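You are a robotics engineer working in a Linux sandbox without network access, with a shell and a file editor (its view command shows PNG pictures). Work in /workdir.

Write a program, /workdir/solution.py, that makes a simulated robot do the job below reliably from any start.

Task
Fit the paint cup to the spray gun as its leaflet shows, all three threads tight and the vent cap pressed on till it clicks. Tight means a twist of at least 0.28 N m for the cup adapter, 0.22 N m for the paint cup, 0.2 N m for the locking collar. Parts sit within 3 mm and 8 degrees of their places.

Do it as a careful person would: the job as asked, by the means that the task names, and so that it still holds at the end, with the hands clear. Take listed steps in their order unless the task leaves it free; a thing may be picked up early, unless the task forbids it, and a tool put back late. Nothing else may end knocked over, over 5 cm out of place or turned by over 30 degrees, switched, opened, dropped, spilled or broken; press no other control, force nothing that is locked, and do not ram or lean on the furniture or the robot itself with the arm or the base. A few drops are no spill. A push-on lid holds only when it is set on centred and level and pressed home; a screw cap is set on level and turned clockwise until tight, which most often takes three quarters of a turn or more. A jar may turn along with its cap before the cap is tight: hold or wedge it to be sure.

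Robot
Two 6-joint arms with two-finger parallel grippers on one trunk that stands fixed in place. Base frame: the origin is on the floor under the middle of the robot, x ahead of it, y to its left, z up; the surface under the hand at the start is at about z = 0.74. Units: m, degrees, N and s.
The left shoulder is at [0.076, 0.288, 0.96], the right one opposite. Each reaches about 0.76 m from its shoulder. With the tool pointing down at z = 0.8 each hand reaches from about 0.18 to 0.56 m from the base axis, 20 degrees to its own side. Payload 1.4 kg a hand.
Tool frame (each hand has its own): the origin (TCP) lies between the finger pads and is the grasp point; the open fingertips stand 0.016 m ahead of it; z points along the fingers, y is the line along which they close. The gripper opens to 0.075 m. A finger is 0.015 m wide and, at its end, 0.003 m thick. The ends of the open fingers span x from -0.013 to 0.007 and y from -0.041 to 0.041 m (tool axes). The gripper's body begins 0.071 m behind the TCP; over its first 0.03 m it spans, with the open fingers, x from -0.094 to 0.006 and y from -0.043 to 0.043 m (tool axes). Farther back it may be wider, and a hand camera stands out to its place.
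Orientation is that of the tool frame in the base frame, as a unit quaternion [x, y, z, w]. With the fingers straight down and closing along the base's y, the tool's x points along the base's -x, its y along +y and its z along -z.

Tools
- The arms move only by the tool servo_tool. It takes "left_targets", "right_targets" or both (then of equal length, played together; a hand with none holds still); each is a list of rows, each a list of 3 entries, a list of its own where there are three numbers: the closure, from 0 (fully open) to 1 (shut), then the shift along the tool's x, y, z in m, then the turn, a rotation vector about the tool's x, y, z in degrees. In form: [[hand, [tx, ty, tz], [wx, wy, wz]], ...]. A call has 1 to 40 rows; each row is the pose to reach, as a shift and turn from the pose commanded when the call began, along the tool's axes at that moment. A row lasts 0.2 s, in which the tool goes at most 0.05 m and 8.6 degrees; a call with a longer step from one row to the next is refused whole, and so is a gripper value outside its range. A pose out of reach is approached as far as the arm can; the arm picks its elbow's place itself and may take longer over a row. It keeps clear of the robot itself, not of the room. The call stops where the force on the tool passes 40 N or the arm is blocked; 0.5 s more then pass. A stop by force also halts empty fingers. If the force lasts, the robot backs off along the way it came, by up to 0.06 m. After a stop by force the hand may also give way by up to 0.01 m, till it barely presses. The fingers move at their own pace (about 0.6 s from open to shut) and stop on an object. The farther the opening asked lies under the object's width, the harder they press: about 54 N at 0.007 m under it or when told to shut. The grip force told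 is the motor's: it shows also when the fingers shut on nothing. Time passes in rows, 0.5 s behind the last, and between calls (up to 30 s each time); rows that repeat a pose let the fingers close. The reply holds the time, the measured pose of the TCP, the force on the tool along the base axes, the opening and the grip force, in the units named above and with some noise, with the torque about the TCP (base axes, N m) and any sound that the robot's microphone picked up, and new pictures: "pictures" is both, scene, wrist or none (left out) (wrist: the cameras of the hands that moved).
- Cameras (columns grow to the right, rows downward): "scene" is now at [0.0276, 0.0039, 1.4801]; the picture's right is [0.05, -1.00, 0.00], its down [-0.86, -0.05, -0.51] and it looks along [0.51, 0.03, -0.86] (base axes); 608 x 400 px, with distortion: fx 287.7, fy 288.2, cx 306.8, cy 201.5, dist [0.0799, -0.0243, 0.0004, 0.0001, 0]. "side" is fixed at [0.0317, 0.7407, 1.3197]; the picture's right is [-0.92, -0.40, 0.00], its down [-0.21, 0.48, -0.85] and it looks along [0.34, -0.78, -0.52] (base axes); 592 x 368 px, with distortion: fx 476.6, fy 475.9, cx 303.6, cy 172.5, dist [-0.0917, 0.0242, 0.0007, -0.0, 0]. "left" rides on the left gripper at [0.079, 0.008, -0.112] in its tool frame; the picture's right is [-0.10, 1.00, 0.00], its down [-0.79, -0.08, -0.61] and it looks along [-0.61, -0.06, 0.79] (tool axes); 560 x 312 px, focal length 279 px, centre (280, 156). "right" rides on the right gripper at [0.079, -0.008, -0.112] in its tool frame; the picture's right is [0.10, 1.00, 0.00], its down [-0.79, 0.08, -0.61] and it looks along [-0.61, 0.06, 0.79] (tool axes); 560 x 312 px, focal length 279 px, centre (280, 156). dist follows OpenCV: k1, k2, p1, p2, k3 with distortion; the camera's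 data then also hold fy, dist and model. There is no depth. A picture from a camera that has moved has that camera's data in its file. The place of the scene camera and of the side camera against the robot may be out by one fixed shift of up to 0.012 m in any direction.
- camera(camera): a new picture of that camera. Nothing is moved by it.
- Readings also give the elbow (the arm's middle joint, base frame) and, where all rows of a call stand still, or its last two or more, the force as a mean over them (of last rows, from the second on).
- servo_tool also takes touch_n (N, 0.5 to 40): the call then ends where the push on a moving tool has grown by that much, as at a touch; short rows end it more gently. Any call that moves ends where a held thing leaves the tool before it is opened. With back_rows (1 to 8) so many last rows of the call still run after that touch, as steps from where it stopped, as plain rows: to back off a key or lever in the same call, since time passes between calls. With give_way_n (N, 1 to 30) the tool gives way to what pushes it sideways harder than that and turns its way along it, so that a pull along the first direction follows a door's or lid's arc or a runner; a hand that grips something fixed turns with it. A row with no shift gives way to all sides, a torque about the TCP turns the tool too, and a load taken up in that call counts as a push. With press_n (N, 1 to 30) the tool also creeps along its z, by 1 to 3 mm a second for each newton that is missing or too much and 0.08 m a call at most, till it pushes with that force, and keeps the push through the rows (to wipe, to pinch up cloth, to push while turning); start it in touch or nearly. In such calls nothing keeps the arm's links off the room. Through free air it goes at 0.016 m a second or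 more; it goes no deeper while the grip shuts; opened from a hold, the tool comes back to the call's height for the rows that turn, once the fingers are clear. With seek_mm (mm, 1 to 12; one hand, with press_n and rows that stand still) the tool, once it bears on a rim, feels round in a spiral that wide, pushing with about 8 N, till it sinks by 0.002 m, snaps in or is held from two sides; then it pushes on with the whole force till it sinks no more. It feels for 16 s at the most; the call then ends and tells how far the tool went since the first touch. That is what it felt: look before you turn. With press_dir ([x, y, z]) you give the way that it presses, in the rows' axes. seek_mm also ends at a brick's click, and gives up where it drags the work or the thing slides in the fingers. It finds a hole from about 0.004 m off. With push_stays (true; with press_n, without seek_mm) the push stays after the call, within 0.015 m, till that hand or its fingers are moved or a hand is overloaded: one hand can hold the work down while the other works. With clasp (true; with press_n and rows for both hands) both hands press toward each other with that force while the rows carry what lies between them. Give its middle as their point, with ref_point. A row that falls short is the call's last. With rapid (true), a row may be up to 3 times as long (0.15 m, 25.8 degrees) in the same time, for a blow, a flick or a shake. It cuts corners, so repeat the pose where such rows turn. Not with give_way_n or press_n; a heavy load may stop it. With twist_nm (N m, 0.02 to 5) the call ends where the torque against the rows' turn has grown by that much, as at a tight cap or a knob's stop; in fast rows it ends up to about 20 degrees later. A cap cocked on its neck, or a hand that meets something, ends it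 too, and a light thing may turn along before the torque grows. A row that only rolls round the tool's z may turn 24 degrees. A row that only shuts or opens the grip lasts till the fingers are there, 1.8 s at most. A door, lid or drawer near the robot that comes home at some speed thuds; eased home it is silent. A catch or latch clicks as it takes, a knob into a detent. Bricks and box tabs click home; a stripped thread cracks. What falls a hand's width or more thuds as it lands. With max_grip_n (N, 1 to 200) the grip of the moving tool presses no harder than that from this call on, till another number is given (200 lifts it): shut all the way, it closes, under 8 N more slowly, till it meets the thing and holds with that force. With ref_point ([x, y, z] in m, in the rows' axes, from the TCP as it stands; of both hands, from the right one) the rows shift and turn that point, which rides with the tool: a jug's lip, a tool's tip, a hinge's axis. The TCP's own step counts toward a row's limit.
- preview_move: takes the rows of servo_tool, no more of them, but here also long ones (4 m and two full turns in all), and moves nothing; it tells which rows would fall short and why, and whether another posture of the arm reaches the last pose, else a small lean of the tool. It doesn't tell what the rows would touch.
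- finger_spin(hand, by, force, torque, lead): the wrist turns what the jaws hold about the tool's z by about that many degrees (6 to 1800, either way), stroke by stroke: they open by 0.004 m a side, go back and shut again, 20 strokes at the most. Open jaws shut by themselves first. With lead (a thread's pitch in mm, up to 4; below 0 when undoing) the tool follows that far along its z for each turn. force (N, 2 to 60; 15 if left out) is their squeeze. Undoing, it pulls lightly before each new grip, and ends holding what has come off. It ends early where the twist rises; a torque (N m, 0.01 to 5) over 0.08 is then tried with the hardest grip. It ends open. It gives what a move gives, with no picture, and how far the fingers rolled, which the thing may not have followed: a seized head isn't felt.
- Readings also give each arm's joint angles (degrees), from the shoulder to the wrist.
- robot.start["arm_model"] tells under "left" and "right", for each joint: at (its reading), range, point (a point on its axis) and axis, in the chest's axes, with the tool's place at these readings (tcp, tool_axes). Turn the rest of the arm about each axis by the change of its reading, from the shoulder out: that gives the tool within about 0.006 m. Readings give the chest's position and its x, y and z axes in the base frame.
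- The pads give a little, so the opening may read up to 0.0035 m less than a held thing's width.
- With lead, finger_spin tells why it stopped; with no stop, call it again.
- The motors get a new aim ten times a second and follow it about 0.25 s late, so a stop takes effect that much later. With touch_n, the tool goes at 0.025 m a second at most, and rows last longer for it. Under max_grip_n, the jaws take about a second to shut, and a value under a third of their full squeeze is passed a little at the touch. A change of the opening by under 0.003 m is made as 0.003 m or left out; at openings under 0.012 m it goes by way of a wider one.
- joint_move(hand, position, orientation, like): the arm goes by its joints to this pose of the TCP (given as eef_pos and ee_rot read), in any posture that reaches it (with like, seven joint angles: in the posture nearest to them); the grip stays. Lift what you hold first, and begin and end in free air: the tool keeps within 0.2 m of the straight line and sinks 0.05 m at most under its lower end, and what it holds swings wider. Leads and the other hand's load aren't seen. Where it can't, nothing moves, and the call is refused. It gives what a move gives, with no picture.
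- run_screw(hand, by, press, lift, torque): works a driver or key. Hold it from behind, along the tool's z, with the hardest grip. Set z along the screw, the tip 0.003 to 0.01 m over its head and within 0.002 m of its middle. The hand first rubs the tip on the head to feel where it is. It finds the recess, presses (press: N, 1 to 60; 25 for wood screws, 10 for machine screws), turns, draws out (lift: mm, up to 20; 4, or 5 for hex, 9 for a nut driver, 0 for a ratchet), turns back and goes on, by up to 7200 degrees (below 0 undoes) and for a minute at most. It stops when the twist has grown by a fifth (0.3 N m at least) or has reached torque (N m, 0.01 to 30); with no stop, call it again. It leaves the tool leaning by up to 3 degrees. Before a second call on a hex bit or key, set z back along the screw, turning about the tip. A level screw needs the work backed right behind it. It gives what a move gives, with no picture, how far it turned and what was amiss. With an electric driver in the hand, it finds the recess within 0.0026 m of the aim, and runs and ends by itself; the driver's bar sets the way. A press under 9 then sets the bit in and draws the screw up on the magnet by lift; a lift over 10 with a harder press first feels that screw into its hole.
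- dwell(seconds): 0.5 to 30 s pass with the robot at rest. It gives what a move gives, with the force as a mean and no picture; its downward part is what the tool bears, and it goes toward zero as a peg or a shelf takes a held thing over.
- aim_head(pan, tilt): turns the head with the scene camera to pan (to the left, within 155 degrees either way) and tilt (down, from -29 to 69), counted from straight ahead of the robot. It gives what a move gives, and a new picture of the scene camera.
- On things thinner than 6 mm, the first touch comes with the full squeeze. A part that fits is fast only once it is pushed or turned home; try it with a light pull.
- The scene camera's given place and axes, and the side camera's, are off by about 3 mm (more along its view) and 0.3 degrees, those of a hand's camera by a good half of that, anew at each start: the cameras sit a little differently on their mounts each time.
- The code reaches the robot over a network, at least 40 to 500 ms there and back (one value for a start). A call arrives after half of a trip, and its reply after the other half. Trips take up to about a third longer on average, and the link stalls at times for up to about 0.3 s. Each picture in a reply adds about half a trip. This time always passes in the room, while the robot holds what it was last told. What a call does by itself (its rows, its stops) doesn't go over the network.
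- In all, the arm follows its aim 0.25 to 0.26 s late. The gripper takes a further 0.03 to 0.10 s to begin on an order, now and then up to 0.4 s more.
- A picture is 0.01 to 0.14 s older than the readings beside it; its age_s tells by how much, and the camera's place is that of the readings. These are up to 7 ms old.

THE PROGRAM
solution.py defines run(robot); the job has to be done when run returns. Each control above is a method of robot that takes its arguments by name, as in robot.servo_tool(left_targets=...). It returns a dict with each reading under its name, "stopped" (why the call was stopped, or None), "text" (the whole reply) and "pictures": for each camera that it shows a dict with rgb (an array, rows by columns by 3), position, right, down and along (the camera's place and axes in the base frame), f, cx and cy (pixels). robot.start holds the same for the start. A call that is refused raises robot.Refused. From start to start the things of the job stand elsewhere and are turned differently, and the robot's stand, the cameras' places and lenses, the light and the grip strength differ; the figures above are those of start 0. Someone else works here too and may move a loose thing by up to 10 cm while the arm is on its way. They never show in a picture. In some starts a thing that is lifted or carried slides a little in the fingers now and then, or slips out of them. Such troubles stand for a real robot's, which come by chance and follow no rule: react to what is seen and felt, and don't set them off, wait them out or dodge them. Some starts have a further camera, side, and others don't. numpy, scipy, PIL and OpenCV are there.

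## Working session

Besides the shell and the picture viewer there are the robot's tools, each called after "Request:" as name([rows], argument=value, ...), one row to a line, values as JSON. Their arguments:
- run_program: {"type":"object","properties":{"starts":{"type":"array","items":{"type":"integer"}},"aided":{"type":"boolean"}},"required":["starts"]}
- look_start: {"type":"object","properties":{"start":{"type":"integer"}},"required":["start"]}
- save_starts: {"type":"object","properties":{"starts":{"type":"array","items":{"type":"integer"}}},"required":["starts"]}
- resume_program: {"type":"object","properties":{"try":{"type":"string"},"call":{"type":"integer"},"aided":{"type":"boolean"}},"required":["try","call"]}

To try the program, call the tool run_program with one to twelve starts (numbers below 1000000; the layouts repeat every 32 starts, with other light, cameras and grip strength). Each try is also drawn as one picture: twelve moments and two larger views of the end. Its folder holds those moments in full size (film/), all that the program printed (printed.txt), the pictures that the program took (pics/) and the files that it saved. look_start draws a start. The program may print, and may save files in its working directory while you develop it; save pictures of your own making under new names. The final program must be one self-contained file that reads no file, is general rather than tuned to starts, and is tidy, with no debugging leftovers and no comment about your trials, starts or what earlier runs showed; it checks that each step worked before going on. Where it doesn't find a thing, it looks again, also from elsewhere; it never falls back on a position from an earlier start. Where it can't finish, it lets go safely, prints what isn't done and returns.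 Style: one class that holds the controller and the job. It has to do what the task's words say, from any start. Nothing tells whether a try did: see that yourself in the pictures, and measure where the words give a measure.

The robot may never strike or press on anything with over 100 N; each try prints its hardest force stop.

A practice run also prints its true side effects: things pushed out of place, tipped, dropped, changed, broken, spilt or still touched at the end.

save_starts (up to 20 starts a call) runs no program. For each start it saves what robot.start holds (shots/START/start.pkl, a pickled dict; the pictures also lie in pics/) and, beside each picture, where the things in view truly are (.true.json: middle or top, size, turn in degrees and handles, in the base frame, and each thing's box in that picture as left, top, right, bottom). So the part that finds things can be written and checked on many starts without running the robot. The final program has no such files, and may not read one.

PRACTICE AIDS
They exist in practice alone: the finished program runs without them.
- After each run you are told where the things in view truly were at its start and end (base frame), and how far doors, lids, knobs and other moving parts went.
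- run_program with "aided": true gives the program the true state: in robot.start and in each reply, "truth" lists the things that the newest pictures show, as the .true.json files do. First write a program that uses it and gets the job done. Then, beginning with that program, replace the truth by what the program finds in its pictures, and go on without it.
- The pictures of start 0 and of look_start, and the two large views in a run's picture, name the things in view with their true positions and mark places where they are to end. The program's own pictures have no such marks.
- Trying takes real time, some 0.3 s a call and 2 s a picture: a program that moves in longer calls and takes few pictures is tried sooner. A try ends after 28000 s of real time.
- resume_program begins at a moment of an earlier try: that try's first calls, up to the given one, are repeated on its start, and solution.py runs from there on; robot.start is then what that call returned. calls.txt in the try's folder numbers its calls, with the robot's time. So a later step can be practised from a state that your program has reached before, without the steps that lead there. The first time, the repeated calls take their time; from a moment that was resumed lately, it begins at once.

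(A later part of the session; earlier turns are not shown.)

Request:
run_program(starts=[400,401,402,403,404,405,406,407,408,409,410,411])

```text
start 400: the program ran to its end; ended at 1792 s after 1002 calls; force stops 0; side effects: none; picture: runs/028_start400/film.png
truly, at the start (base frame, m): sealing ring middle [0.48, 0.348, 0.753], turned 145.0 degrees; plug filter middle [0.448, 0.132, 0.761], turned -14.0 degrees; cup liner middle [0.489, 0.193, 0.771], turned 94.0 degrees; paint strainer middle [0.274, 0.099, 0.757], turned 38.0 degrees; cup lid middle [0.253, 0.016, 0.763], turned 88.0 degrees; cup adapter middle [0.304, 0.404, 0.762], turned -17.0 degrees; paint cup middle [0.323, 0.277, 0.78], turned 73.0 degrees; locking collar middle [0.241, -0.061, 0.766], turned 10.0 degrees; vent cap middle [0.236, -0.129, 0.747], turned 78.0 degrees; spray gun middle [0.397, 0.086, 0.817], turned -90.0 degrees; gun parts board middle [0.377, 0.103, 0.791], turned -90.0 degrees; spray gun leaflet middle [0.633, 0.195, 0.873], turned -90.0 degrees
truly, at the end (base frame, m): sealing ring middle [0.398, 0.103, 0.867], turned 155.0 degrees; plug filter middle [0.398, 0.104, 0.897], turned -79.0 degrees; cup liner middle [0.398, 0.103, 0.933], turned 42.0 degrees; paint strainer middle [0.398, 0.103, 0.955], turned 119.0 degrees; cup lid middle [0.398, 0.103, 0.972], turned 127.0 degrees; cup adapter middle [0.397, 0.104, 0.884], turned -87.0 degrees; paint cup middle [0.397, 0.104, 0.916], turned 8.0 degrees; locking collar middle [0.397, 0.104, 0.954], turned -82.0 degrees; vent cap middle [0.398, 0.103, 0.986], turned -150.0 degrees; spray gun middle [0.397, 0.086, 0.817], turned -90.0 degrees; gun parts board middle [0.377, 0.103, 0.791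], turned -90.0 degrees; spray gun leaflet middle [0.633, 0.195, 0.873], turned -90.0 degrees
The sealing ring is fitted.
The cup adapter is fitted.
The plug filter is fitted.
The paint cup is fitted.
The cup liner is fitted.
The paint strainer is fitted.
The cup lid is fitted.
The locking collar is fitted.
The vent cap is fitted.

start 401: the program ran to its end; ended at 1521 s after 973 calls; force stops 0; side effects: none; picture: runs/028_start401/film.png
truly, at the start (base frame, m): sealing ring middle [0.436, 0.088, 0.753], turned 172.0 degrees; plug filter middle [0.489, 0.049, 0.761], turned -112.0 degrees; cup liner middle [0.363, 0.064, 0.771], turned 128.0 degrees; paint strainer middle [0.542, -0.015, 0.757], turned -141.0 degrees; cup lid middle [0.509, -0.252, 0.763], turned -92.0 degrees; cup adapter middle [0.547, 0.197, 0.762], turned -173.0 degrees; paint cup middle [0.37, -0.117, 0.78], turned -79.0 degrees; locking collar middle [0.535, -0.164, 0.767], turned -105.0 degrees; vent cap middle [0.287, -0.06, 0.747], turned -111.0 degrees; spray gun middle [0.447, -0.014, 0.817], turned -90.0 degrees; gun parts board middle [0.427, 0.003, 0.791], turned -90.0 degrees
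truly, at the end (base frame, m): sealing ring middle [0.448, 0.003, 0.867], turned -142.0 degrees; plug filter middle [0.448, 0.003, 0.897], turned -48.0 degrees; cup liner middle [0.447, 0.004, 0.933], turned 97.0 degrees; paint strainer middle [0.448, 0.004, 0.955], turned -93.0 degrees; cup lid middle [0.447, 0.004, 0.972], turned -144.0 degrees; cup adapter middle [0.447, 0.004, 0.884], turned 57.0 degrees; paint cup middle [0.447, 0.004, 0.916], turned -20.0 degrees; locking collar middle [0.447, 0.004, 0.954], turned -98.0 degrees; vent cap middle [0.447, 0.004, 0.986], turned -154.0 degrees; spray gun middle [0.447, -0.014, 0.817], turned -90.0 degrees; gun parts board middle [0.427, 0.003, 0.791], turned -90.0 degrees
The sealing ring is fitted.
The cup adapter is fitted.
The plug filter is fitted.
The paint cup is fitted.
The cup liner is fitted.
The paint strainer is fitted.
The cup lid is fitted.
The locking collar is fitted.
Setback: the vent cap slipped out of the fingers.
The vent cap is fitted.

start 402: the program ran to its end; ended at 1729 s after 1143 calls; force stops 0; side effects: none; picture: runs/028_start402/film.png
truly, at the start (base frame, m): sealing ring middle [0.37, -0.028, 0.753], turned -24.0 degrees; plug filter middle [0.515, 0.161, 0.761], turned 20.0 degrees; cup liner middle [0.444, 0.126, 0.771], turned 86.0 degrees; paint strainer middle [0.356, -0.342, 0.757], turned 59.0 degrees; cup lid middle [0.333, -0.26, 0.759], turned -108.0 degrees; cup adapter middle [0.604, 0.073, 0.762], turned -29.0 degrees; paint cup middle [0.349, 0.228, 0.78], turned -173.0 degrees; locking collar middle [0.572, -0.12, 0.767], turned -16.0 degrees; vent cap middle [0.557, -0.035, 0.756], turned 40.0 degrees; spray gun middle [0.497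, -0.014, 0.817], turned -90.0 degrees; gun parts board middle [0.477, 0.003, 0.791], turned -90.0 degrees; spray gun leaflet middle [0.745, 0.082, 0.873], turned -90.0 degrees
truly, at the end (base frame, m): sealing ring middle [0.498, 0.003, 0.867], turned -63.0 degrees; plug filter middle [0.497, 0.003, 0.897], turned -34.0 degrees; cup liner middle [0.498, 0.003, 0.933], turned 50.0 degrees; paint strainer middle [0.498, 0.003, 0.955], turned 55.0 degrees; cup lid middle [0.498, 0.003, 0.972], turned -141.0 degrees; cup adapter middle [0.497, 0.003, 0.884], turned -96.0 degrees; paint cup middle [0.497, 0.003, 0.916], turned 155.0 degrees; locking collar middle [0.497, 0.003, 0.954], turned -16.0 degrees; vent cap middle [0.498, 0.004, 0.987], turned 65.0 degrees; spray gun middle [0.497, -0.014, 0.817], turned -90.0 degrees; gun parts board middle [0.477, 0.003, 0.791], turned -90.0 degrees
The sealing ring is fitted.
The cup adapter is fitted.
The plug filter is fitted.
The paint cup is fitted.
The cup liner is fitted.
The paint strainer is fitted.
The cup lid is fitted.
The locking collar is fitted.
The vent cap is fitted.

start 403: the program ran to its end; ended at 1534 s after 923 calls; force stops 0; side effects: none; picture: runs/028_start403/film.png
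truly, at the start (base frame, m): sealing ring middle [0.514, -0.032, 0.749], turned -148.0 degrees; plug filter middle [0.338, 0.072, 0.761], turned 179.0 degrees; cup liner middle [0.31, 0.201, 0.771], turned 5.0 degrees; paint strainer middle [0.24, -0.032, 0.755], turned 54.0 degrees; cup lid middle [0.522, -0.169, 0.759], turned -109.0 degrees; cup adapter middle [0.275, 0.327, 0.762], turned 142.0 degrees; paint cup middle [0.496, 0.223, 0.78], turned -70.0 degrees; locking collar middle [0.359, -0.292, 0.767], turned -98.0 degrees; vent cap middle [0.313, -0.059, 0.756], turned 41.0 degrees; spray gun middle [0.397, 0.036, 0.817], turned -90.0 degrees; gun parts board middle [0.377, 0.053, 0.791], turned -90.0 degrees
truly, at the end (base frame, m): sealing ring middle [0.398, 0.054, 0.867], turned -140.0 degrees; plug filter middle [0.398, 0.053, 0.897], turned 164.0 degrees; cup liner middle [0.398, 0.053, 0.933], turned -15.0 degrees; paint strainer middle [0.398, 0.053, 0.955], turned -52.0 degrees; cup lid middle [0.398, 0.053, 0.972], turned -68.0 degrees; cup adapter middle [0.398, 0.054, 0.884], turned -56.0 degrees; paint cup middle [0.398, 0.054, 0.916], turned -106.0 degrees; locking collar middle [0.398, 0.054, 0.954], turned -81.0 degrees; vent cap middle [0.398, 0.053, 0.986], turned -35.0 degrees; spray gun middle [0.398, 0.036, 0.817], turned -90.0 degrees; gun parts board middle [0.377, 0.053, 0.791], turned -90.0 degrees
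The sealing ring is fitted.
The cup adapter is fitted.
The plug filter is fitted.
The paint cup is fitted.
The cup liner is fitted.
The paint strainer is fitted.
The cup lid is fitted.
The locking collar is fitted.
The vent cap is fitted.

start 404: the program ran to its end; ended at 1591 s after 1004 calls; force stops 0; side effects: none; picture: runs/028_start404/film.png
truly, at the start (base frame, m): sealing ring middle [0.478, 0.179, 0.753], turned 137.0 degrees; plug filter middle [0.382, 0.103, 0.761], turned -169.0 degrees; cup liner middle [0.284, 0.286, 0.768], turned 5.0 degrees; paint strainer middle [0.449, -0.366, 0.757], turned -122.0 degrees; cup lid middle [0.302, -0.136, 0.763], turned -132.0 degrees; cup adapter middle [0.337, 0.023, 0.762], turned 10.0 degrees; paint cup middle [0.528, -0.022, 0.78], turned -154.0 degrees; locking collar middle [0.549, -0.262, 0.767], turned -142.0 degrees; vent cap middle [0.424, -0.281, 0.756], turned 147.0 degrees; spray gun middle [0.447, -0.064, 0.817], turned -90.0 degrees; gun parts board middle [0.427, -0.047, 0.791], turned -90.0 degrees
truly, at the end (base frame, m): sealing ring middle [0.447, -0.047, 0.867], turned -171.0 degrees; plug filter middle [0.448, -0.047, 0.897], turned 164.0 degrees; cup liner middle [0.447, -0.046, 0.933], turned -119.0 degrees; paint strainer middle [0.447, -0.046, 0.955], turned -47.0 degrees; cup lid middle [0.447, -0.046, 0.972], turned -179.0 degrees; cup adapter middle [0.447, -0.047, 0.884], turned 40.0 degrees; paint cup middle [0.447, -0.047, 0.916], turned -161.0 degrees; locking collar middle [0.447, -0.047, 0.954], turned -93.0 degrees; vent cap middle [0.447, -0.046, 0.986], turned -149.0 degrees; spray gun middle [0.447, -0.064, 0.817], turned -90.0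 degrees; gun parts board middle [0.427, -0.047, 0.791], turned -90.0 degrees
Setback: the sealing ring is no longer where it was.
The sealing ring is fitted.
The cup adapter is fitted.
The plug filter is fitted.
The paint cup is fitted.
The cup liner is fitted.
The paint strainer is fitted.
The cup lid is fitted.
The locking collar is fitted.
The vent cap is fitted.

start 405: the program ran to its end; ended at 2131 s after 1296 calls; force stops 0; side effects: none; picture: runs/028_start405/film.png
truly, at the start (base frame, m): sealing ring middle [0.429, -0.062, 0.753], turned -111.0 degrees; plug filter middle [0.509, 0.335, 0.761], turned 51.0 degrees; cup liner middle [0.433, 0.241, 0.771], turned 129.0 degrees; paint strainer middle [0.614, -0.04, 0.757], turned -151.0 degrees; cup lid middle [0.499, -0.288, 0.763], turned -70.0 degrees; cup adapter middle [0.448, -0.015, 0.762], turned 78.0 degrees; paint cup middle [0.567, -0.154, 0.78], turned -30.0 degrees; locking collar middle [0.603, -0.313, 0.767], turned -163.0 degrees; vent cap middle [0.518, -0.362, 0.75], turned 0.0 degrees
truly, at the end (base frame, m): sealing ring middle [0.547, 0.004, 0.867], turned -161.0 degrees; plug filter middle [0.546, 0.004, 0.897], turned 33.0 degrees; cup liner middle [0.547, 0.003, 0.933], turned 58.0 degrees; paint strainer middle [0.547, 0.004, 0.955], turned -58.0 degrees; cup lid middle [0.547, 0.004, 0.972], turned -43.0 degrees; cup adapter middle [0.547, 0.004, 0.884], turned -5.0 degrees; paint cup middle [0.547, 0.004, 0.916], turned 7.0 degrees; locking collar middle [0.547, 0.004, 0.954], turned -134.0 degrees; vent cap middle [0.547, 0.004, 0.986], turned 73.0 degrees; spray gun middle [0.547, -0.014, 0.817], turned -90.0 degrees
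The sealing ring is fitted.
The cup adapter is fitted.
The plug filter is fitted.
The paint cup is fitted.
The cup liner is fitted.
The paint strainer is fitted.
The cup lid is fitted.
The locking collar is fitted.
The vent cap is fitted.

start 406: the program ran to its end; ended at 1811 s after 995 calls; force stops 0; side effects: none; picture: runs/028_start406/film.png
truly, at the start (base frame, m): sealing ring middle [0.525, -0.007, 0.753], turned 86.0 degrees; plug filter middle [0.396, 0.217, 0.761], turned -109.0 degrees; cup liner middle [0.318, 0.071, 0.771], turned -6.0 degrees; paint strainer middle [0.343, 0.169, 0.757], turned 71.0 degrees; cup lid middle [0.382, -0.035, 0.763], turned -120.0 degrees; cup adapter middle [0.475, 0.44, 0.762], turned -88.0 degrees; paint cup middle [0.312, 0.406, 0.78], turned -19.0 degrees; locking collar middle [0.281, -0.015, 0.764], turned 24.0 degrees; vent cap middle [0.51, 0.137, 0.756], turned 103.0 degrees; spray gun middle [0.447, 0.086, 0.817], turned -90.0 degrees; gun parts board middle [0.427, 0.103, 0.791], turned -90.0 degrees
truly, at the end (base frame, m): sealing ring middle [0.447, 0.104, 0.867], turned 22.0 degrees; plug filter middle [0.447, 0.104, 0.897], turned 84.0 degrees; cup liner middle [0.447, 0.104, 0.933], turned -6.0 degrees; paint strainer middle [0.447, 0.104, 0.955], turned 62.0 degrees; cup lid middle [0.448, 0.104, 0.972], turned -118.0 degrees; cup adapter middle [0.447, 0.104, 0.884], turned 154.0 degrees; paint cup middle [0.447, 0.104, 0.916], turned -85.0 degrees; locking collar middle [0.447, 0.104, 0.954], turned 134.0 degrees; vent cap middle [0.448, 0.104, 0.986], turned 163.0 degrees; spray gun middle [0.447, 0.086, 0.817], turned -90.0 degrees; gun parts board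 middle [0.427, 0.103, 0.791], turned -90.0 degrees
The sealing ring is fitted.
The cup adapter is fitted.
The plug filter is fitted.
The paint cup is fitted.
The cup liner is fitted.
The paint strainer is fitted.
The cup lid is fitted.
The locking collar is fitted.
The vent cap is fitted.

start 407: the program ran to its end; ended at 1714 s after 973 calls; force stops 0; side effects: none; picture: runs/028_start407/film.png
truly, at the start (base frame, m): sealing ring middle [0.542, 0.016, 0.753], turned 132.0 degrees; plug filter middle [0.375, 0.125, 0.761], turned -20.0 degrees; cup liner middle [0.392, 0.346, 0.771], turned 112.0 degrees; paint strainer middle [0.505, -0.213, 0.757], turned -125.0 degrees; cup lid middle [0.421, -0.269, 0.763], turned -13.0 degrees; cup adapter middle [0.486, 0.16, 0.762], turned 46.0 degrees; paint cup middle [0.38, -0.038, 0.78], turned -125.0 degrees; locking collar middle [0.303, -0.025, 0.767], turned -179.0 degrees; vent cap middle [0.333, -0.331, 0.747], turned -43.0 degrees; spray gun middle [0.447, 0.036, 0.817], turned -90.0 degrees; gun parts board middle [0.427, 0.053, 0.791], turned -90.0 degrees
truly, at the end (base frame, m): sealing ring middle [0.448, 0.053, 0.867], turned 180.0 degrees; plug filter middle [0.448, 0.053, 0.897], turned 42.0 degrees; cup liner middle [0.448, 0.053, 0.933], turned 80.0 degrees; paint strainer middle [0.448, 0.054, 0.955], turned -126.0 degrees; cup lid middle [0.448, 0.054, 0.972], turned -35.0 degrees; cup adapter middle [0.447, 0.054, 0.884], turned -55.0 degrees; paint cup middle [0.447, 0.054, 0.916], turned 178.0 degrees; locking collar middle [0.447, 0.054, 0.954], turned -99.0 degrees; vent cap middle [0.448, 0.054, 0.986], turned 175.0 degrees; spray gun middle [0.447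, 0.036, 0.817], turned -90.0 degrees; gun parts board middle [0.427, 0.053, 0.791], turned -90.0 degrees
The sealing ring is fitted.
The cup adapter is fitted.
The plug filter is fitted.
The paint cup is fitted.
The cup liner is fitted.
The paint strainer is fitted.
The cup lid is fitted.
The locking collar is fitted.
The vent cap is fitted.

start 408: the program ran to its end; ended at 1546 s after 929 calls; force stops 0; side effects: none; picture: runs/028_start408/film.png
truly, at the start (base frame, m): sealing ring middle [0.39, 0.286, 0.753], turned 162.0 degrees; plug filter middle [0.222, 0.116, 0.761], turned 24.0 degrees; cup liner middle [0.214, 0.24, 0.771], turned 176.0 degrees; paint strainer middle [0.212, -0.199, 0.757], turned 103.0 degrees; cup lid middle [0.389, -0.133, 0.763], turned 12.0 degrees; cup adapter middle [0.206, 0.022, 0.762], turned -69.0 degrees; paint cup middle [0.455, 0.272, 0.78], turned 116.0 degrees; locking collar middle [0.472, 0.023, 0.764], turned -86.0 degrees; vent cap middle [0.404, 0.084, 0.756], turned -37.0 degrees; spray gun middle [0.347, 0.086, 0.817], turned -90.0 degrees; gun parts board middle [0.327, 0.103, 0.791], turned -90.0 degrees; spray gun leaflet middle [0.628, 0.17, 0.873], turned -90.0 degrees
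truly, at the end (base frame, m): sealing ring middle [0.347, 0.103, 0.867], turned 134.0 degrees; plug filter middle [0.347, 0.103, 0.897], turned -69.0 degrees; cup liner middle [0.347, 0.103, 0.933], turned 8.0 degrees; paint strainer middle [0.347, 0.104, 0.955], turned -148.0 degrees; cup lid middle [0.347, 0.104, 0.972], turned 46.0 degrees; cup adapter middle [0.347, 0.104, 0.884], turned 166.0 degrees; paint cup middle [0.347, 0.104, 0.916], turned 160.0 degrees; locking collar middle [0.347, 0.104, 0.954], turned -126.0 degrees; vent cap middle [0.347, 0.104, 0.986], turned -125.0 degrees; spray gun middle [0.347, 0.086, 0.817], turned -90.0 degrees; gun parts board middle [0.327, 0.103, 0.791], turned -90.0 degrees; spray gun leaflet middle [0.628, 0.17, 0.873], turned -90.0 degrees
The sealing ring is fitted.
The cup adapter is fitted.
The plug filter is fitted.
The paint cup is fitted.
Setback: the right arm found no clear way.
The cup liner is fitted.
The paint strainer is fitted.
The cup lid is fitted.
The locking collar is fitted.
The vent cap is fitted.

start 409: the program ran to its end; ended at 2437 s after 1419 calls; force stops 0; side effects: none; picture: runs/028_start409/film.png
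truly, at the start (base frame, m): sealing ring middle [0.435, 0.04, 0.744], turned -29.0 degrees; plug filter middle [0.48, 0.077, 0.761], turned -144.0 degrees; cup liner middle [0.434, 0.323, 0.768], turned -174.0 degrees; paint strainer middle [0.573, 0.104, 0.757], turned -58.0 degrees; cup lid middle [0.514, -0.097, 0.763], turned 42.0 degrees; cup adapter middle [0.48, 0.155, 0.762], turned -167.0 degrees; paint cup middle [0.494, -0.018, 0.78], turned -178.0 degrees; locking collar middle [0.681, -0.052, 0.767], turned 178.0 degrees; vent cap middle [0.479, -0.32, 0.756], turned -50.0 degrees; spray gun middle [0.597, -0.014, 0.817], turned -90.0 degrees; gun parts board middle [0.577, 0.003, 0.791], turned -90.0 degrees
truly, at the end (base frame, m): sealing ring middle [0.597, 0.004, 0.867], turned 2.0 degrees; plug filter middle [0.597, 0.003, 0.897], turned 154.0 degrees; cup liner middle [0.597, 0.003, 0.933], turned 91.0 degrees; paint strainer middle [0.597, 0.004, 0.955], turned -62.0 degrees; cup lid middle [0.596, 0.004, 0.972], turned 11.0 degrees; cup adapter middle [0.597, 0.004, 0.884], turned 96.0 degrees; paint cup middle [0.597, 0.004, 0.916], turned 119.0 degrees; locking collar middle [0.597, 0.004, 0.954], turned -142.0 degrees; vent cap middle [0.596, 0.004, 0.986], turned 9.0 degrees
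The sealing ring is fitted.
The cup adapter is fitted.
The plug filter is fitted.
The paint cup is fitted.
The cup liner is fitted.
The paint strainer is fitted.
The cup lid is fitted.
The locking collar is fitted.
The vent cap is fitted.

start 410: the program ran to its end; ended at 2108 s after 1291 calls; force stops 0; side effects: none; picture: runs/028_start410/film.png
truly, at the start (base frame, m): sealing ring middle [0.482, 0.086, 0.753], turned -11.0 degrees; plug filter middle [0.37, 0.258, 0.761], turned 79.0 degrees; cup liner middle [0.526, 0.227, 0.767], turned 15.0 degrees; paint strainer middle [0.37, 0.171, 0.757], turned 80.0 degrees; cup lid middle [0.351, -0.191, 0.763], turned -155.0 degrees; cup adapter middle [0.442, 0.154, 0.762], turned -8.0 degrees; paint cup middle [0.283, 0.462, 0.767], turned -127.0 degrees; locking collar middle [0.256, -0.271, 0.767], turned -108.0 degrees; vent cap middle [0.209, -0.018, 0.747], turned 2.0 degrees; spray gun middle [0.397, 0.036, 0.817], turned -90.0 degrees; spray gun leaflet middle [0.642, -0.067, 0.873], turned -93.0 degrees; gun parts board middle [0.377, 0.053, 0.791], turned -90.0 degrees
truly, at the end (base frame, m): sealing ring middle [0.396, 0.054, 0.867], turned -123.0 degrees; plug filter middle [0.396, 0.054, 0.897], turned 15.0 degrees; cup liner middle [0.396, 0.054, 0.933], turned -14.0 degrees; paint strainer middle [0.396, 0.053, 0.955], turned -31.0 degrees; cup lid middle [0.396, 0.053, 0.972], turned -100.0 degrees; cup adapter middle [0.396, 0.054, 0.884], turned -94.0 degrees; paint cup middle [0.396, 0.054, 0.916], turned -75.0 degrees; locking collar middle [0.396, 0.054, 0.954], turned -148.0 degrees; vent cap middle [0.396, 0.053, 0.986], turned -74.0 degrees; spray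 gun middle [0.396, 0.036, 0.817], turned -90.0 degrees; gun parts board middle [0.376, 0.054, 0.791], turned -90.0 degrees
The sealing ring is fitted.
The cup adapter is fitted.
The plug filter is fitted.
The paint cup is fitted.
The cup liner is fitted.
The paint strainer is fitted.
The cup lid is fitted.
The locking collar is fitted.
Setback: the vent cap slipped out of the fingers.
The vent cap is fitted.

start 411: the program ran to its end; ended at 2085 s after 1069 calls; force stops 0; side effects: none; picture: runs/028_start411/film.png
truly, at the start (base frame, m): sealing ring middle [0.362, 0.168, 0.753], turned -127.0 degrees; plug filter middle [0.34, 0.261, 0.761], turned -6.0 degrees; cup liner middle [0.556, 0.208, 0.771], turned -80.0 degrees; paint strainer middle [0.285, -0.053, 0.754], turned -149.0 degrees; cup lid middle [0.365, 0.1, 0.763], turned -131.0 degrees; cup adapter middle [0.406, 0.384, 0.762], turned 49.0 degrees; paint cup middle [0.6, -0.003, 0.766], turned 72.0 degrees; locking collar middle [0.326, -0.246, 0.767], turned -48.0 degrees; vent cap middle [0.355, -0.127, 0.756], turned 66.0 degrees; spray gun middle [0.447, 0.086, 0.817], turned -90.0 degrees; gun parts board middle [0.427, 0.103, 0.791], turned -90.0 degrees
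truly, at the end (base frame, m): sealing ring middle [0.448, 0.104, 0.867], turned -81.0 degrees; plug filter middle [0.447, 0.104, 0.897], turned -118.0 degrees; cup liner middle [0.447, 0.103, 0.933], turned -104.0 degrees; paint strainer middle [0.447, 0.104, 0.955], turned -42.0 degrees; cup lid middle [0.448, 0.104, 0.972], turned -116.0 degrees; cup adapter middle [0.447, 0.104, 0.884], turned -71.0 degrees; paint cup middle [0.447, 0.104, 0.916], turned 44.0 degrees; locking collar middle [0.447, 0.104, 0.954], turned -69.0 degrees; vent cap middle [0.448, 0.105, 0.987], turned 58.0 degrees; spray gun middle [0.447, 0.086, 0.817], turned -90.0 degrees; gun parts board middle [0.427, 0.104, 0.791], turned -90.0 degrees
The sealing ring is fitted.
The cup adapter is fitted.
The plug filter is fitted.
The paint cup is fitted.
The cup liner is fitted.
The paint strainer is fitted.
The cup lid is fitted.
The locking collar is fitted.
The vent cap is fitted.
```

```bash
cd /workdir; cat q4.py; ls runs/028_start402 runs/028_start402/film; tail -5 runs/028_start402/calls.txt
```

```text
from devj import *
import glob,sys
for d in sorted(glob.glob(f'runs/{sys.argv[1]}_start*')):
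    L=open(d+'/log.txt').read().split('\n'); vs=undump(d+'/views.pkl'); out=[]
    for name in ('cup adapter','paint cup','locking collar'):
        ns=[int(l.split()[0][1:]) for l in L if f'inspect {short(name)} ' in l and '[' in l]
        ys=[[v for v in vs if v.n<=n][-1].T[name] for n in ns]
        out.append(short(name)+' '+' '.join(f"{y['centre'][2]*1000:.0f}:{(ys[0]['yaw']-y['yaw']+180)%360-180:.0f}" for y in ys)+f" end {(ys[0]['yaw']-vs[-1].T[name]['yaw']+180)%360-180:.0f}" if ys else '')
    print(d[5:],' | '.join(out))
runs/028_start402:
calls.txt
film
film.png
pics
printed.txt
solution.py

runs/028_start402/film:
00_0s.png
01_39s.png
02_117s.png
03_187s.png
04_295s.png
05_407s.png
06_622s.png
07_852s.png
08_1050s.png
09_1227s.png
10_1510s.png
11_1729s.png
1139 1720.6 s preview_move
1140 1724.0 s servo_tool
1141 1724.8 s servo_tool
1142 1725.3 s preview_move
1143 1729.0 s servo_tool
```

View /workdir/runs/028_start411/film.png

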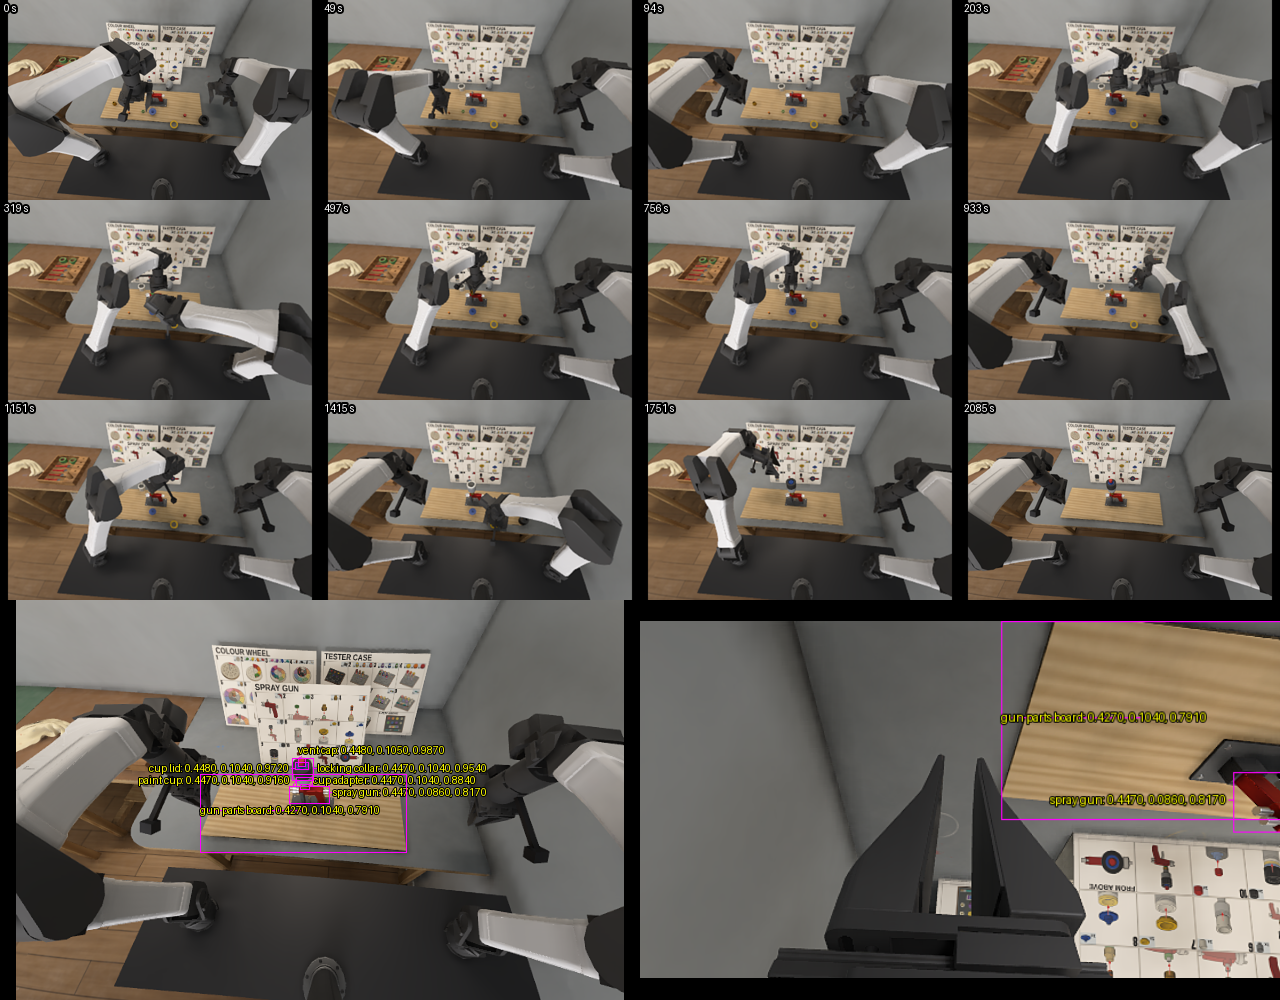

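```bash
cd /workdir && cmp solution.py old/final_028.py && echo same && wc -l solution.py && python unused.py solution.py && grep -nE "open\(|pickle|truth|\.save\(|imwrite|import " solution.py
```

```text
same
1994 solution.py
global unused run
long lines []
8:import re
9:from contextlib import suppress
10:from types import SimpleNamespace as Record
12:import cv2
13:import numpy as np
14:from scipy.spatial.transform import Rotation
```

```bash
cd /workdir && sed -n 1,330p solution.py
```

```text
"""Fits the paint cup to the spray gun: ring, adapter, filter, cup, liner, strainer, lid, collar and vent cap.

The hand cameras first survey the table, which also tells what the arms' readings are out by. Each part is then
found by its outline, picked up, lined up with its mate while the other hand's camera watches, and let in. Threads
are run down and tightened against the measured twist, the vent cap is pressed till it clicks, and every part is
looked at on the gun before the next one is fetched.
"""
import re
from contextlib import suppress
from types import SimpleNamespace as Record

import cv2
import numpy as np
from scipy.spatial.transform import Rotation

UP = np.array([0.0, 0.0, 1.0])
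SIDE = {"left": 1, "right": -1}
OTHER = {"left": "right", "right": "left"}
OPEN = 0.075
JOINTS = [0, 1, 3, 4, 5, 6]
JOINT_LOW = np.radians([-148, -88, 2, -88, 2, -118])
JOINT_HIGH = np.radians([173, 118, 175, 88, 178, 118])
SHOULDER_OUT, UPPER_ARM, FOREARM, WRIST, MOTOR_OUT = 0.02, 0.264, np.array([0.245, 0.0, 0.06]), 0.074, 0.065
TCP_FROM_WRIST = np.array([0.044, 0.0, 0.1663])
LEVEL_TOOL = np.array([[0.0, 0.0, 1.0], [0.0, 1.0, 0.0], [-1.0, 0.0, 0.0]])


# ---------------------------------------------------------------- geometry

def unit(v):
    return v / (np.linalg.norm(v, axis=-1, keepdims=True) + 1e-12)


def across(axis):
    """Two unit vectors at right angles to the axis and to each other."""
    u = unit(np.cross([0.0, 1.0, 0.0] if abs(axis[1]) < 0.9 else [1.0, 0.0, 0.0], axis))
    return u, np.cross(axis, u)


def rot(vector):
    return Rotation.from_rotvec(vector).as_matrix()


def log(matrix):
    return Rotation.from_matrix(matrix).as_rotvec()


def swing(a, b):
    """The rotation vector that takes direction a to direction b the shortest way."""
    normal = np.cross(a, b)
    return unit(normal) * np.arctan2(np.linalg.norm(normal), a @ b)


def degrees_between(a, b):
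    return np.degrees(np.linalg.norm(swing(a, b)) if a @ b > -0.9999 else np.pi)


def about(index, angle):
    """Rotation matrices about one of the base axes, for any array of angles."""
    cos, sin = np.cos(angle), np.sin(angle)
    matrix = np.zeros(np.shape(angle) + (3, 3))
    i, j = (index + 1) % 3, (index + 2) % 3
    matrix[..., index, index] = 1
    matrix[..., i, i], matrix[..., i, j], matrix[..., j, i], matrix[..., j, j] = cos, -sin, sin, cos
    return matrix


def pointing(yaw, tilt, roll=0.0):
    """Tool axes with the fingers tilted from straight down toward a heading (degrees)."""
    yaw, tilt, roll = np.radians(np.broadcast_arrays(yaw, tilt, roll))
    return about(2, yaw) @ about(1, np.pi - tilt) @ about(2, roll)


def combinations(*values):
    return [grid.ravel() for grid in np.meshgrid(*values, indexing="ij")]


def box(low, high, origin=np.zeros(3), axes=np.eye(3)):
    low, high = np.array(low), np.array(high)
    return Record(centre=origin + axes @ (low + high) / 2, half=(high - low) / 2, axes=axes)


def box_distance(block, points):
    beyond = np.abs((points - block.centre) @ block.axes) - block.half
    return np.linalg.norm(np.maximum(beyond, 0), axis=-1) + np.minimum(beyond.max(-1), 0)


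def segment_distance(a, b, points):
    share = np.clip(((points - a) * (b - a)).sum(-1) / ((b - a) ** 2).sum(-1), 0, 1)
    return np.linalg.norm(points - a - share[..., None] * (b - a), axis=-1)


# ---------------------------------------------------------------- the arms

def arm_base(side):
    return np.array([0.06, 0.3 * side, 0.96])


def forward(side, q):
    """TCP, tool axes, joint places and joint axes for joint angles (any batch)."""
    yaw = about(2, -side * q[..., 0])
    upper = yaw @ about(1, q[..., 1])
    fore = upper @ about(1, q[..., 2] - np.pi / 2)
    wrist = fore @ about(1, q[..., 3])
    bent = wrist @ about(2, side * (q[..., 4] - np.pi / 2))
    axes = bent @ about(0, -side * q[..., 5]) @ LEVEL_TOOL
    shoulder = arm_base(side) + SHOULDER_OUT * yaw[..., 0]
    elbow = shoulder + UPPER_ARM * upper[..., 2]
    knuckle = elbow + fore @ FOREARM
    centre = knuckle + WRIST * wrist[..., 0]
    places = np.stack([arm_base(side) + 0 * elbow, shoulder, elbow, knuckle, centre, centre], -2)
    hinges = np.stack([-side * yaw[..., 2], yaw[..., 1], yaw[..., 1], yaw[..., 1], side * wrist[..., 2],
                       -side * bent[..., 0]], -2)
    return centre + axes @ TCP_FROM_WRIST, axes, places, hinges


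def tool_steps(side, path):
    """How far the tool shifts and turns from each point of a joint path to the next."""
    places, axes = forward(side, path)[:2]
    return np.linalg.norm([np.diff(places, axis=0), log(axes[1:] @ np.swapaxes(axes[:-1], 1, 2))], axis=2)


def inverse(side, place, axes):
    """Joint angles for tool poses (any batch); beyond the arm's length the elbow reads zero."""
    centre = place - axes @ TCP_FROM_WRIST - arm_base(side)
    yaw = np.arctan2(centre[..., 1], centre[..., 0])
    local = about(2, -yaw) @ axes @ LEVEL_TOOL.T
    pitch = np.arctan2(-local[..., 2, 0], local[..., 0, 0])
    bend = np.arcsin(np.clip(local[..., 1, 0], -1, 1))
    roll = np.arctan2(-local[..., 1, 2], local[..., 1, 1])
    out = np.hypot(centre[..., 0], centre[..., 1]) - SHOULDER_OUT - WRIST * np.cos(pitch)
    height = centre[..., 2] + WRIST * np.sin(pitch)
    length, crook = np.linalg.norm(FOREARM), np.arctan2(FOREARM[2], FOREARM[0])
    cos = (out ** 2 + height ** 2 - UPPER_ARM ** 2 - length ** 2) / (2 * UPPER_ARM * length)
    fold = np.arccos(np.clip(cos, -1, 1))
    lean = np.arctan2(out, height) - np.arctan2(length * np.sin(fold), UPPER_ARM + length * np.cos(fold))
    elbow = np.where(cos < 1, fold + crook, 0.0)
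    return np.stack([-side * yaw, lean, elbow, pitch - lean - elbow + np.pi / 2, np.pi / 2 + side * bend,
                     -side * roll], -1)


def finger_back(z):
    return np.interp(z, [-0.053, -0.038, -0.025, -0.003, 0.016], [-0.095, -0.06, -0.04, -0.02, -0.007])


def finger_thickness(z):
    return np.interp(z, [-0.05, -0.018, 0.0, 0.016], [0.024, 0.009, 0.005, 0.003])


def make_hand_balls():
    """Balls that cover a hand: rows of x, y, z, radius in tool axes, and the share of the opening added to y."""
    rows = []
    for z in (0.0145, 0.0105, 0.006, 0.001, -0.005, -0.012, -0.02, -0.029, -0.039, -0.05):
        radius = finger_thickness(z) / 2
        front, back = (0.005 if z > 0.012 else 0.007) - radius, finger_back(z) + radius
        for x in np.linspace(back, front, 2 + int((front - back) / (2.6 * radius))):
            rows += [(x, side * radius, z, radius, side / 2) for side in (-1, 1)]
    for x in np.linspace(-0.088, -0.004, 5):
        rows += [(x, y, -0.074, 0.015, 0) for y in np.linspace(-0.049, 0.049, 5)]
    rows += [(x, 0, -0.12, 0.009, 0) for x in (0.0, 0.02, 0.04, 0.06)] + [(0.082, 0, -0.118, 0.024, 0)]
    rows += [(-0.044, 0, z, 0.035, 0) for z in (-0.105, -0.135, -0.166)]
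    return np.array(rows)


HAND_BALLS = make_hand_balls()
LINK_SHARES = np.array([[0, 0, 0, 1, 1, 0], [0, 0, 0, 1, 0, 0], [0, 0, 1, 4, 0, 0], [0, 0, 2, 3, 0, 0],
                        [0, 0, 3, 2, 0, 0], [0, 0, 4, 1, 0, 0], [0, 0, 1, 0, 0, 0], [0, 0, 0, 1, 7, 0]], float)
BALL_RADII = np.r_[HAND_BALLS[:, 3], np.full(len(LINK_SHARES), 0.045)]
FINGERTIPS = np.r_[HAND_BALLS[:, 2] > 0, np.zeros(len(LINK_SHARES), bool)]


def hand_balls(width):
    return HAND_BALLS[:, :3] + np.multiply.outer(width, np.outer(HAND_BALLS[:, 4], [0, 1, 0]))


def arm_balls(side, q, width):
    """Centres of the balls that cover a hand, its forearm and, last, the motor that juts out at its wrist."""
    place, axes, joints, hinges = forward(side, q)
    hand = place[..., None, :] + hand_balls(width) @ np.swapaxes(axes, -1, -2)
    links = LINK_SHARES / LINK_SHARES.sum(1, keepdims=True) @ joints
    links[..., -1, :] += MOTOR_OUT * side * hinges[..., 4, :]
    return np.concatenate([hand, links], -2)


# ---------------------------------------------------------------- turned parts and their outlines
CELL = 0.00025


def solid(profile, colour):
    """A solid of revolution from its (radius, height) corners in mm, listed anticlockwise."""
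    corners = np.array(profile, float) / 1000
    low, high, radius = corners[:, 1].min(), corners[:, 1].max(), corners[:, 0].max()
    steps = np.roll(corners, -1, axis=0) - corners
    r, z = np.meshgrid(np.arange(0, radius + 0.02, CELL), np.arange(low - 0.02, high + 0.02, CELL), indexing="ij")
    field, inside = np.full(r.shape, 1.0), np.zeros(r.shape, bool)
    for (r0, z0), (dr, dz) in zip(corners, steps):
        if r0 == 0 and dr == 0:
            continue
        t = np.clip(((r - r0) * dr + (z - z0) * dz) / (dr * dr + dz * dz), 0, 1)
        field = np.minimum(field, np.hypot(r - r0 - t * dr, z - z0 - t * dz))
        if dz:
            inside ^= ((z0 > z) != (z0 + dz > z)) & (r < r0 + (z - z0) * dr / dz)
    return Record(corners=corners, steps=steps, normals=unit(steps[:, ::-1] * [1, -1]), low=low, high=high,
                  radius=radius, middle=(low + high) / 2, reach=np.hypot(radius, (high - low) / 2),
                  field=np.where(inside, -field, field).astype(np.float32), samples={}, colour=colour,
                  two_way=np.allclose(*(sorted(map(tuple, np.c_[corners[:, 0], z].round(5)))
                                        for z in (corners[:, 1], low + high - corners[:, 1]))))


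def body(shape, origin, axis=UP):
    return Record(shape=shape, origin=np.array(origin, float), axis=np.array(axis, float))


def middle(thing):
    return thing.origin + thing.shape.middle * thing.axis


def distance(thing, points):
    """Signed distance of points from a body's surface."""
    shape, offset = thing.shape, points - thing.origin
    z = offset @ thing.axis
    i = np.sqrt(np.maximum(np.einsum("...i,...i", offset, offset) - z * z, 0)) / CELL
    j = (z - shape.low + 0.02) / CELL
    ic, jc = np.minimum(i, shape.field.shape[0] - 1), np.clip(j, 0, shape.field.shape[1] - 1)
    return shape.field[(ic + 0.5).astype(int), (jc + 0.5).astype(int)] + np.hypot(i - ic, j - jc) * CELL


def hidden(points, rays, thing, count=40):
    """Which rays, leaving the points, pass through the body."""
    offset = middle(thing) - points
    along = np.einsum("ni,ni->n", offset, rays)
    half = np.sqrt(np.maximum(thing.shape.reach ** 2 - np.einsum("ni,ni->n", offset, offset) + along ** 2, 0))
    near = np.flatnonzero((half > 0) & (along + half > 0))
    result = np.zeros(len(points), bool)
    if len(near):
        t = np.linspace(np.maximum(along - half, 0.0005)[near], (along + half)[near], count, axis=1)
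        result[near] = distance(thing, points[near, None] + t[..., None] * rays[near, None]).min(1) < -0.00022
    return result


def outline_samples(shape, spacing):
    """Rows of (corner, share of the next side, angle or nan for a side's own limb)."""
    if spacing not in shape.samples:
        rows = []
        for i, ((r, _), step) in enumerate(zip(shape.corners, shape.steps)):
            if r > 0:
                n = max(10, int(2 * np.pi * r / spacing))
                rows += [(i, 0, (k + 0.5) * 2 * np.pi / n, 0) for k in range(n)]
            if shape.normals[i, 0] > 0.1:
                n = int(np.linalg.norm(step) / spacing + 0.3)
                rows += [(i, (k + 0.5) / n, 0, side) for k in range(n) for side in (-1, 1)]
        shape.samples[spacing] = np.array(rows).T
    return shape.samples[spacing]


def outline(thing, eye, spacing):
    """The edges of a body that an eye sees, in the body's own axes (u, v, axis)."""
    shape, frame = thing.shape, np.array([*across(thing.axis), thing.axis])
    eye = frame @ (eye - thing.origin)
    out, bearing = np.hypot(*eye[:2]) + 1e-9, np.arctan2(eye[1], eye[0])
    index, share, angle, side = outline_samples(shape, spacing)
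    index = index.astype(int)
    r, z = (shape.corners[index] + share[:, None] * shape.steps[index]).T
    after, before = shape.normals[index], shape.normals[index - 1]
    limb = side != 0
    cos = (after[:, 0] * r - after[:, 1] * (eye[2] - z)) / (np.maximum(after[:, 0], 0.01) * out)
    angle = np.where(limb, side * np.arccos(np.clip(cos, -1, 1)), angle)
    facing = [n[:, 0] * (out * np.cos(angle) - r) + n[:, 1] * (eye[2] - z) > 0 for n in (before, after)]
    convex = before[:, 0] * after[:, 1] - before[:, 1] * after[:, 0] > 0
    crease = facing[0] & facing[1] & ~limb
    keep = np.where(limb, np.abs(cos) < 1, crease | (convex & (facing[0] | facing[1])))
    radial = np.c_[np.cos(angle + bearing), np.sin(angle + bearing), np.zeros(len(r))]
    points = radial * r[:, None] + z[:, None] * UP
    keep[keep] = ~hidden(points[keep], unit(eye - points[keep]), body(shape, np.zeros(3)))
    tangent = np.where(limb[:, None], radial * -after[:, 1:] + after[:, :1] * UP, np.cross(UP, radial))
    mean = np.where(limb[:, None], after, after + before)
    normal = radial * mean[:, :1] + mean[:, 1:] * UP
    points, tangent, normal = points[keep], tangent[keep], unit(normal[keep])
    beside = points + 0.001 * normal
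    rim = ~crease[keep] & ~hidden(beside, unit(beside - eye), body(shape, np.zeros(3)), 24)
    return Record(points=points @ frame, tangent=tangent @ frame, normal=normal @ frame, rim=rim)


def hand_distance(points, width):
    """Rough signed distance of points, in tool axes, from the two fingers and their rail."""
    x, y, z = points[..., 0], np.abs(points[..., 1]) - width / 2, points[..., 2]
    finger = np.maximum.reduce([-y, y - finger_thickness(z), z - 0.016, x - 0.007, 0.7 * (finger_back(z) - x),
                                -0.085 - z])
    rail = np.maximum.reduce([z + 0.06, -0.09 - z, x - 0.008, -0.1 - x, y + width / 2 - 0.062])
    return np.minimum(finger, rail)


def behind_hand(points, eye, hand):
    """Which points a hand (place, axes, opening) hides from the eye."""
    place, axes, width = hand
    points, eye = (points - place) @ axes, (eye - place) @ axes
    result = np.zeros(len(points), bool)
    for level in width / 2 + np.array([0, 0.003, 0.008, 0.014, 0.02]):
        for side in (-1, 1):
            t = (side * (level + 1e-5) - points[:, 1]) / (eye[1] - points[:, 1] + 1e-9)
            crossing = points + t[:, None] * (eye - points)
            crossing[:, 1] = side * (level + 0.0015)
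            result |= (t > 0) & (t < 1) & (hand_distance(crossing, width) < 0.0012)
    for level in (-0.06, -0.085):
        t = (level - points[:, 2]) / (eye[2] - points[:, 2] + 1e-9)
        result |= (t > 0) & (t < 1) & (hand_distance(points + t[:, None] * (eye - points), width) < 0.002)
    return result


def behind_box(points, eye, block):
    start, way = (points - block.centre) @ block.axes, (eye - points) @ block.axes
    crossings = (np.array([[-1], [1]])[..., None] * (block.half - 0.003) - start) / (way + 1e-12)
    enter, leave = crossings.min(0).max(1), crossings.max(0).min(1)
    return (enter < leave) & (enter > 0) & (enter < 1)


def in_sight(view, points):
    """Which points show in a view, past the hands and the fixed things."""
    keep = in_picture(view, project(view, points)) & ((points - view.eye) @ view.axes[:, 2] > 0.03)
    for block in view.blocks:
        keep[keep] = ~behind_box(points[keep], view.eye, block)
    for hand in view.hands:
        near = segment_distance(view.eye, points, hand[0] - 0.04 * hand[1][:, 2]) < 0.14
        keep[keep & near] = ~behind_hand(points[keep & near], view.eye, hand)
    return keep


def project(view, points):
    local = (points - view.eye) @ view.axes
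    return local[..., :2] / np.maximum(local[..., 2:], 0.01) * view.focal + view.centre
```

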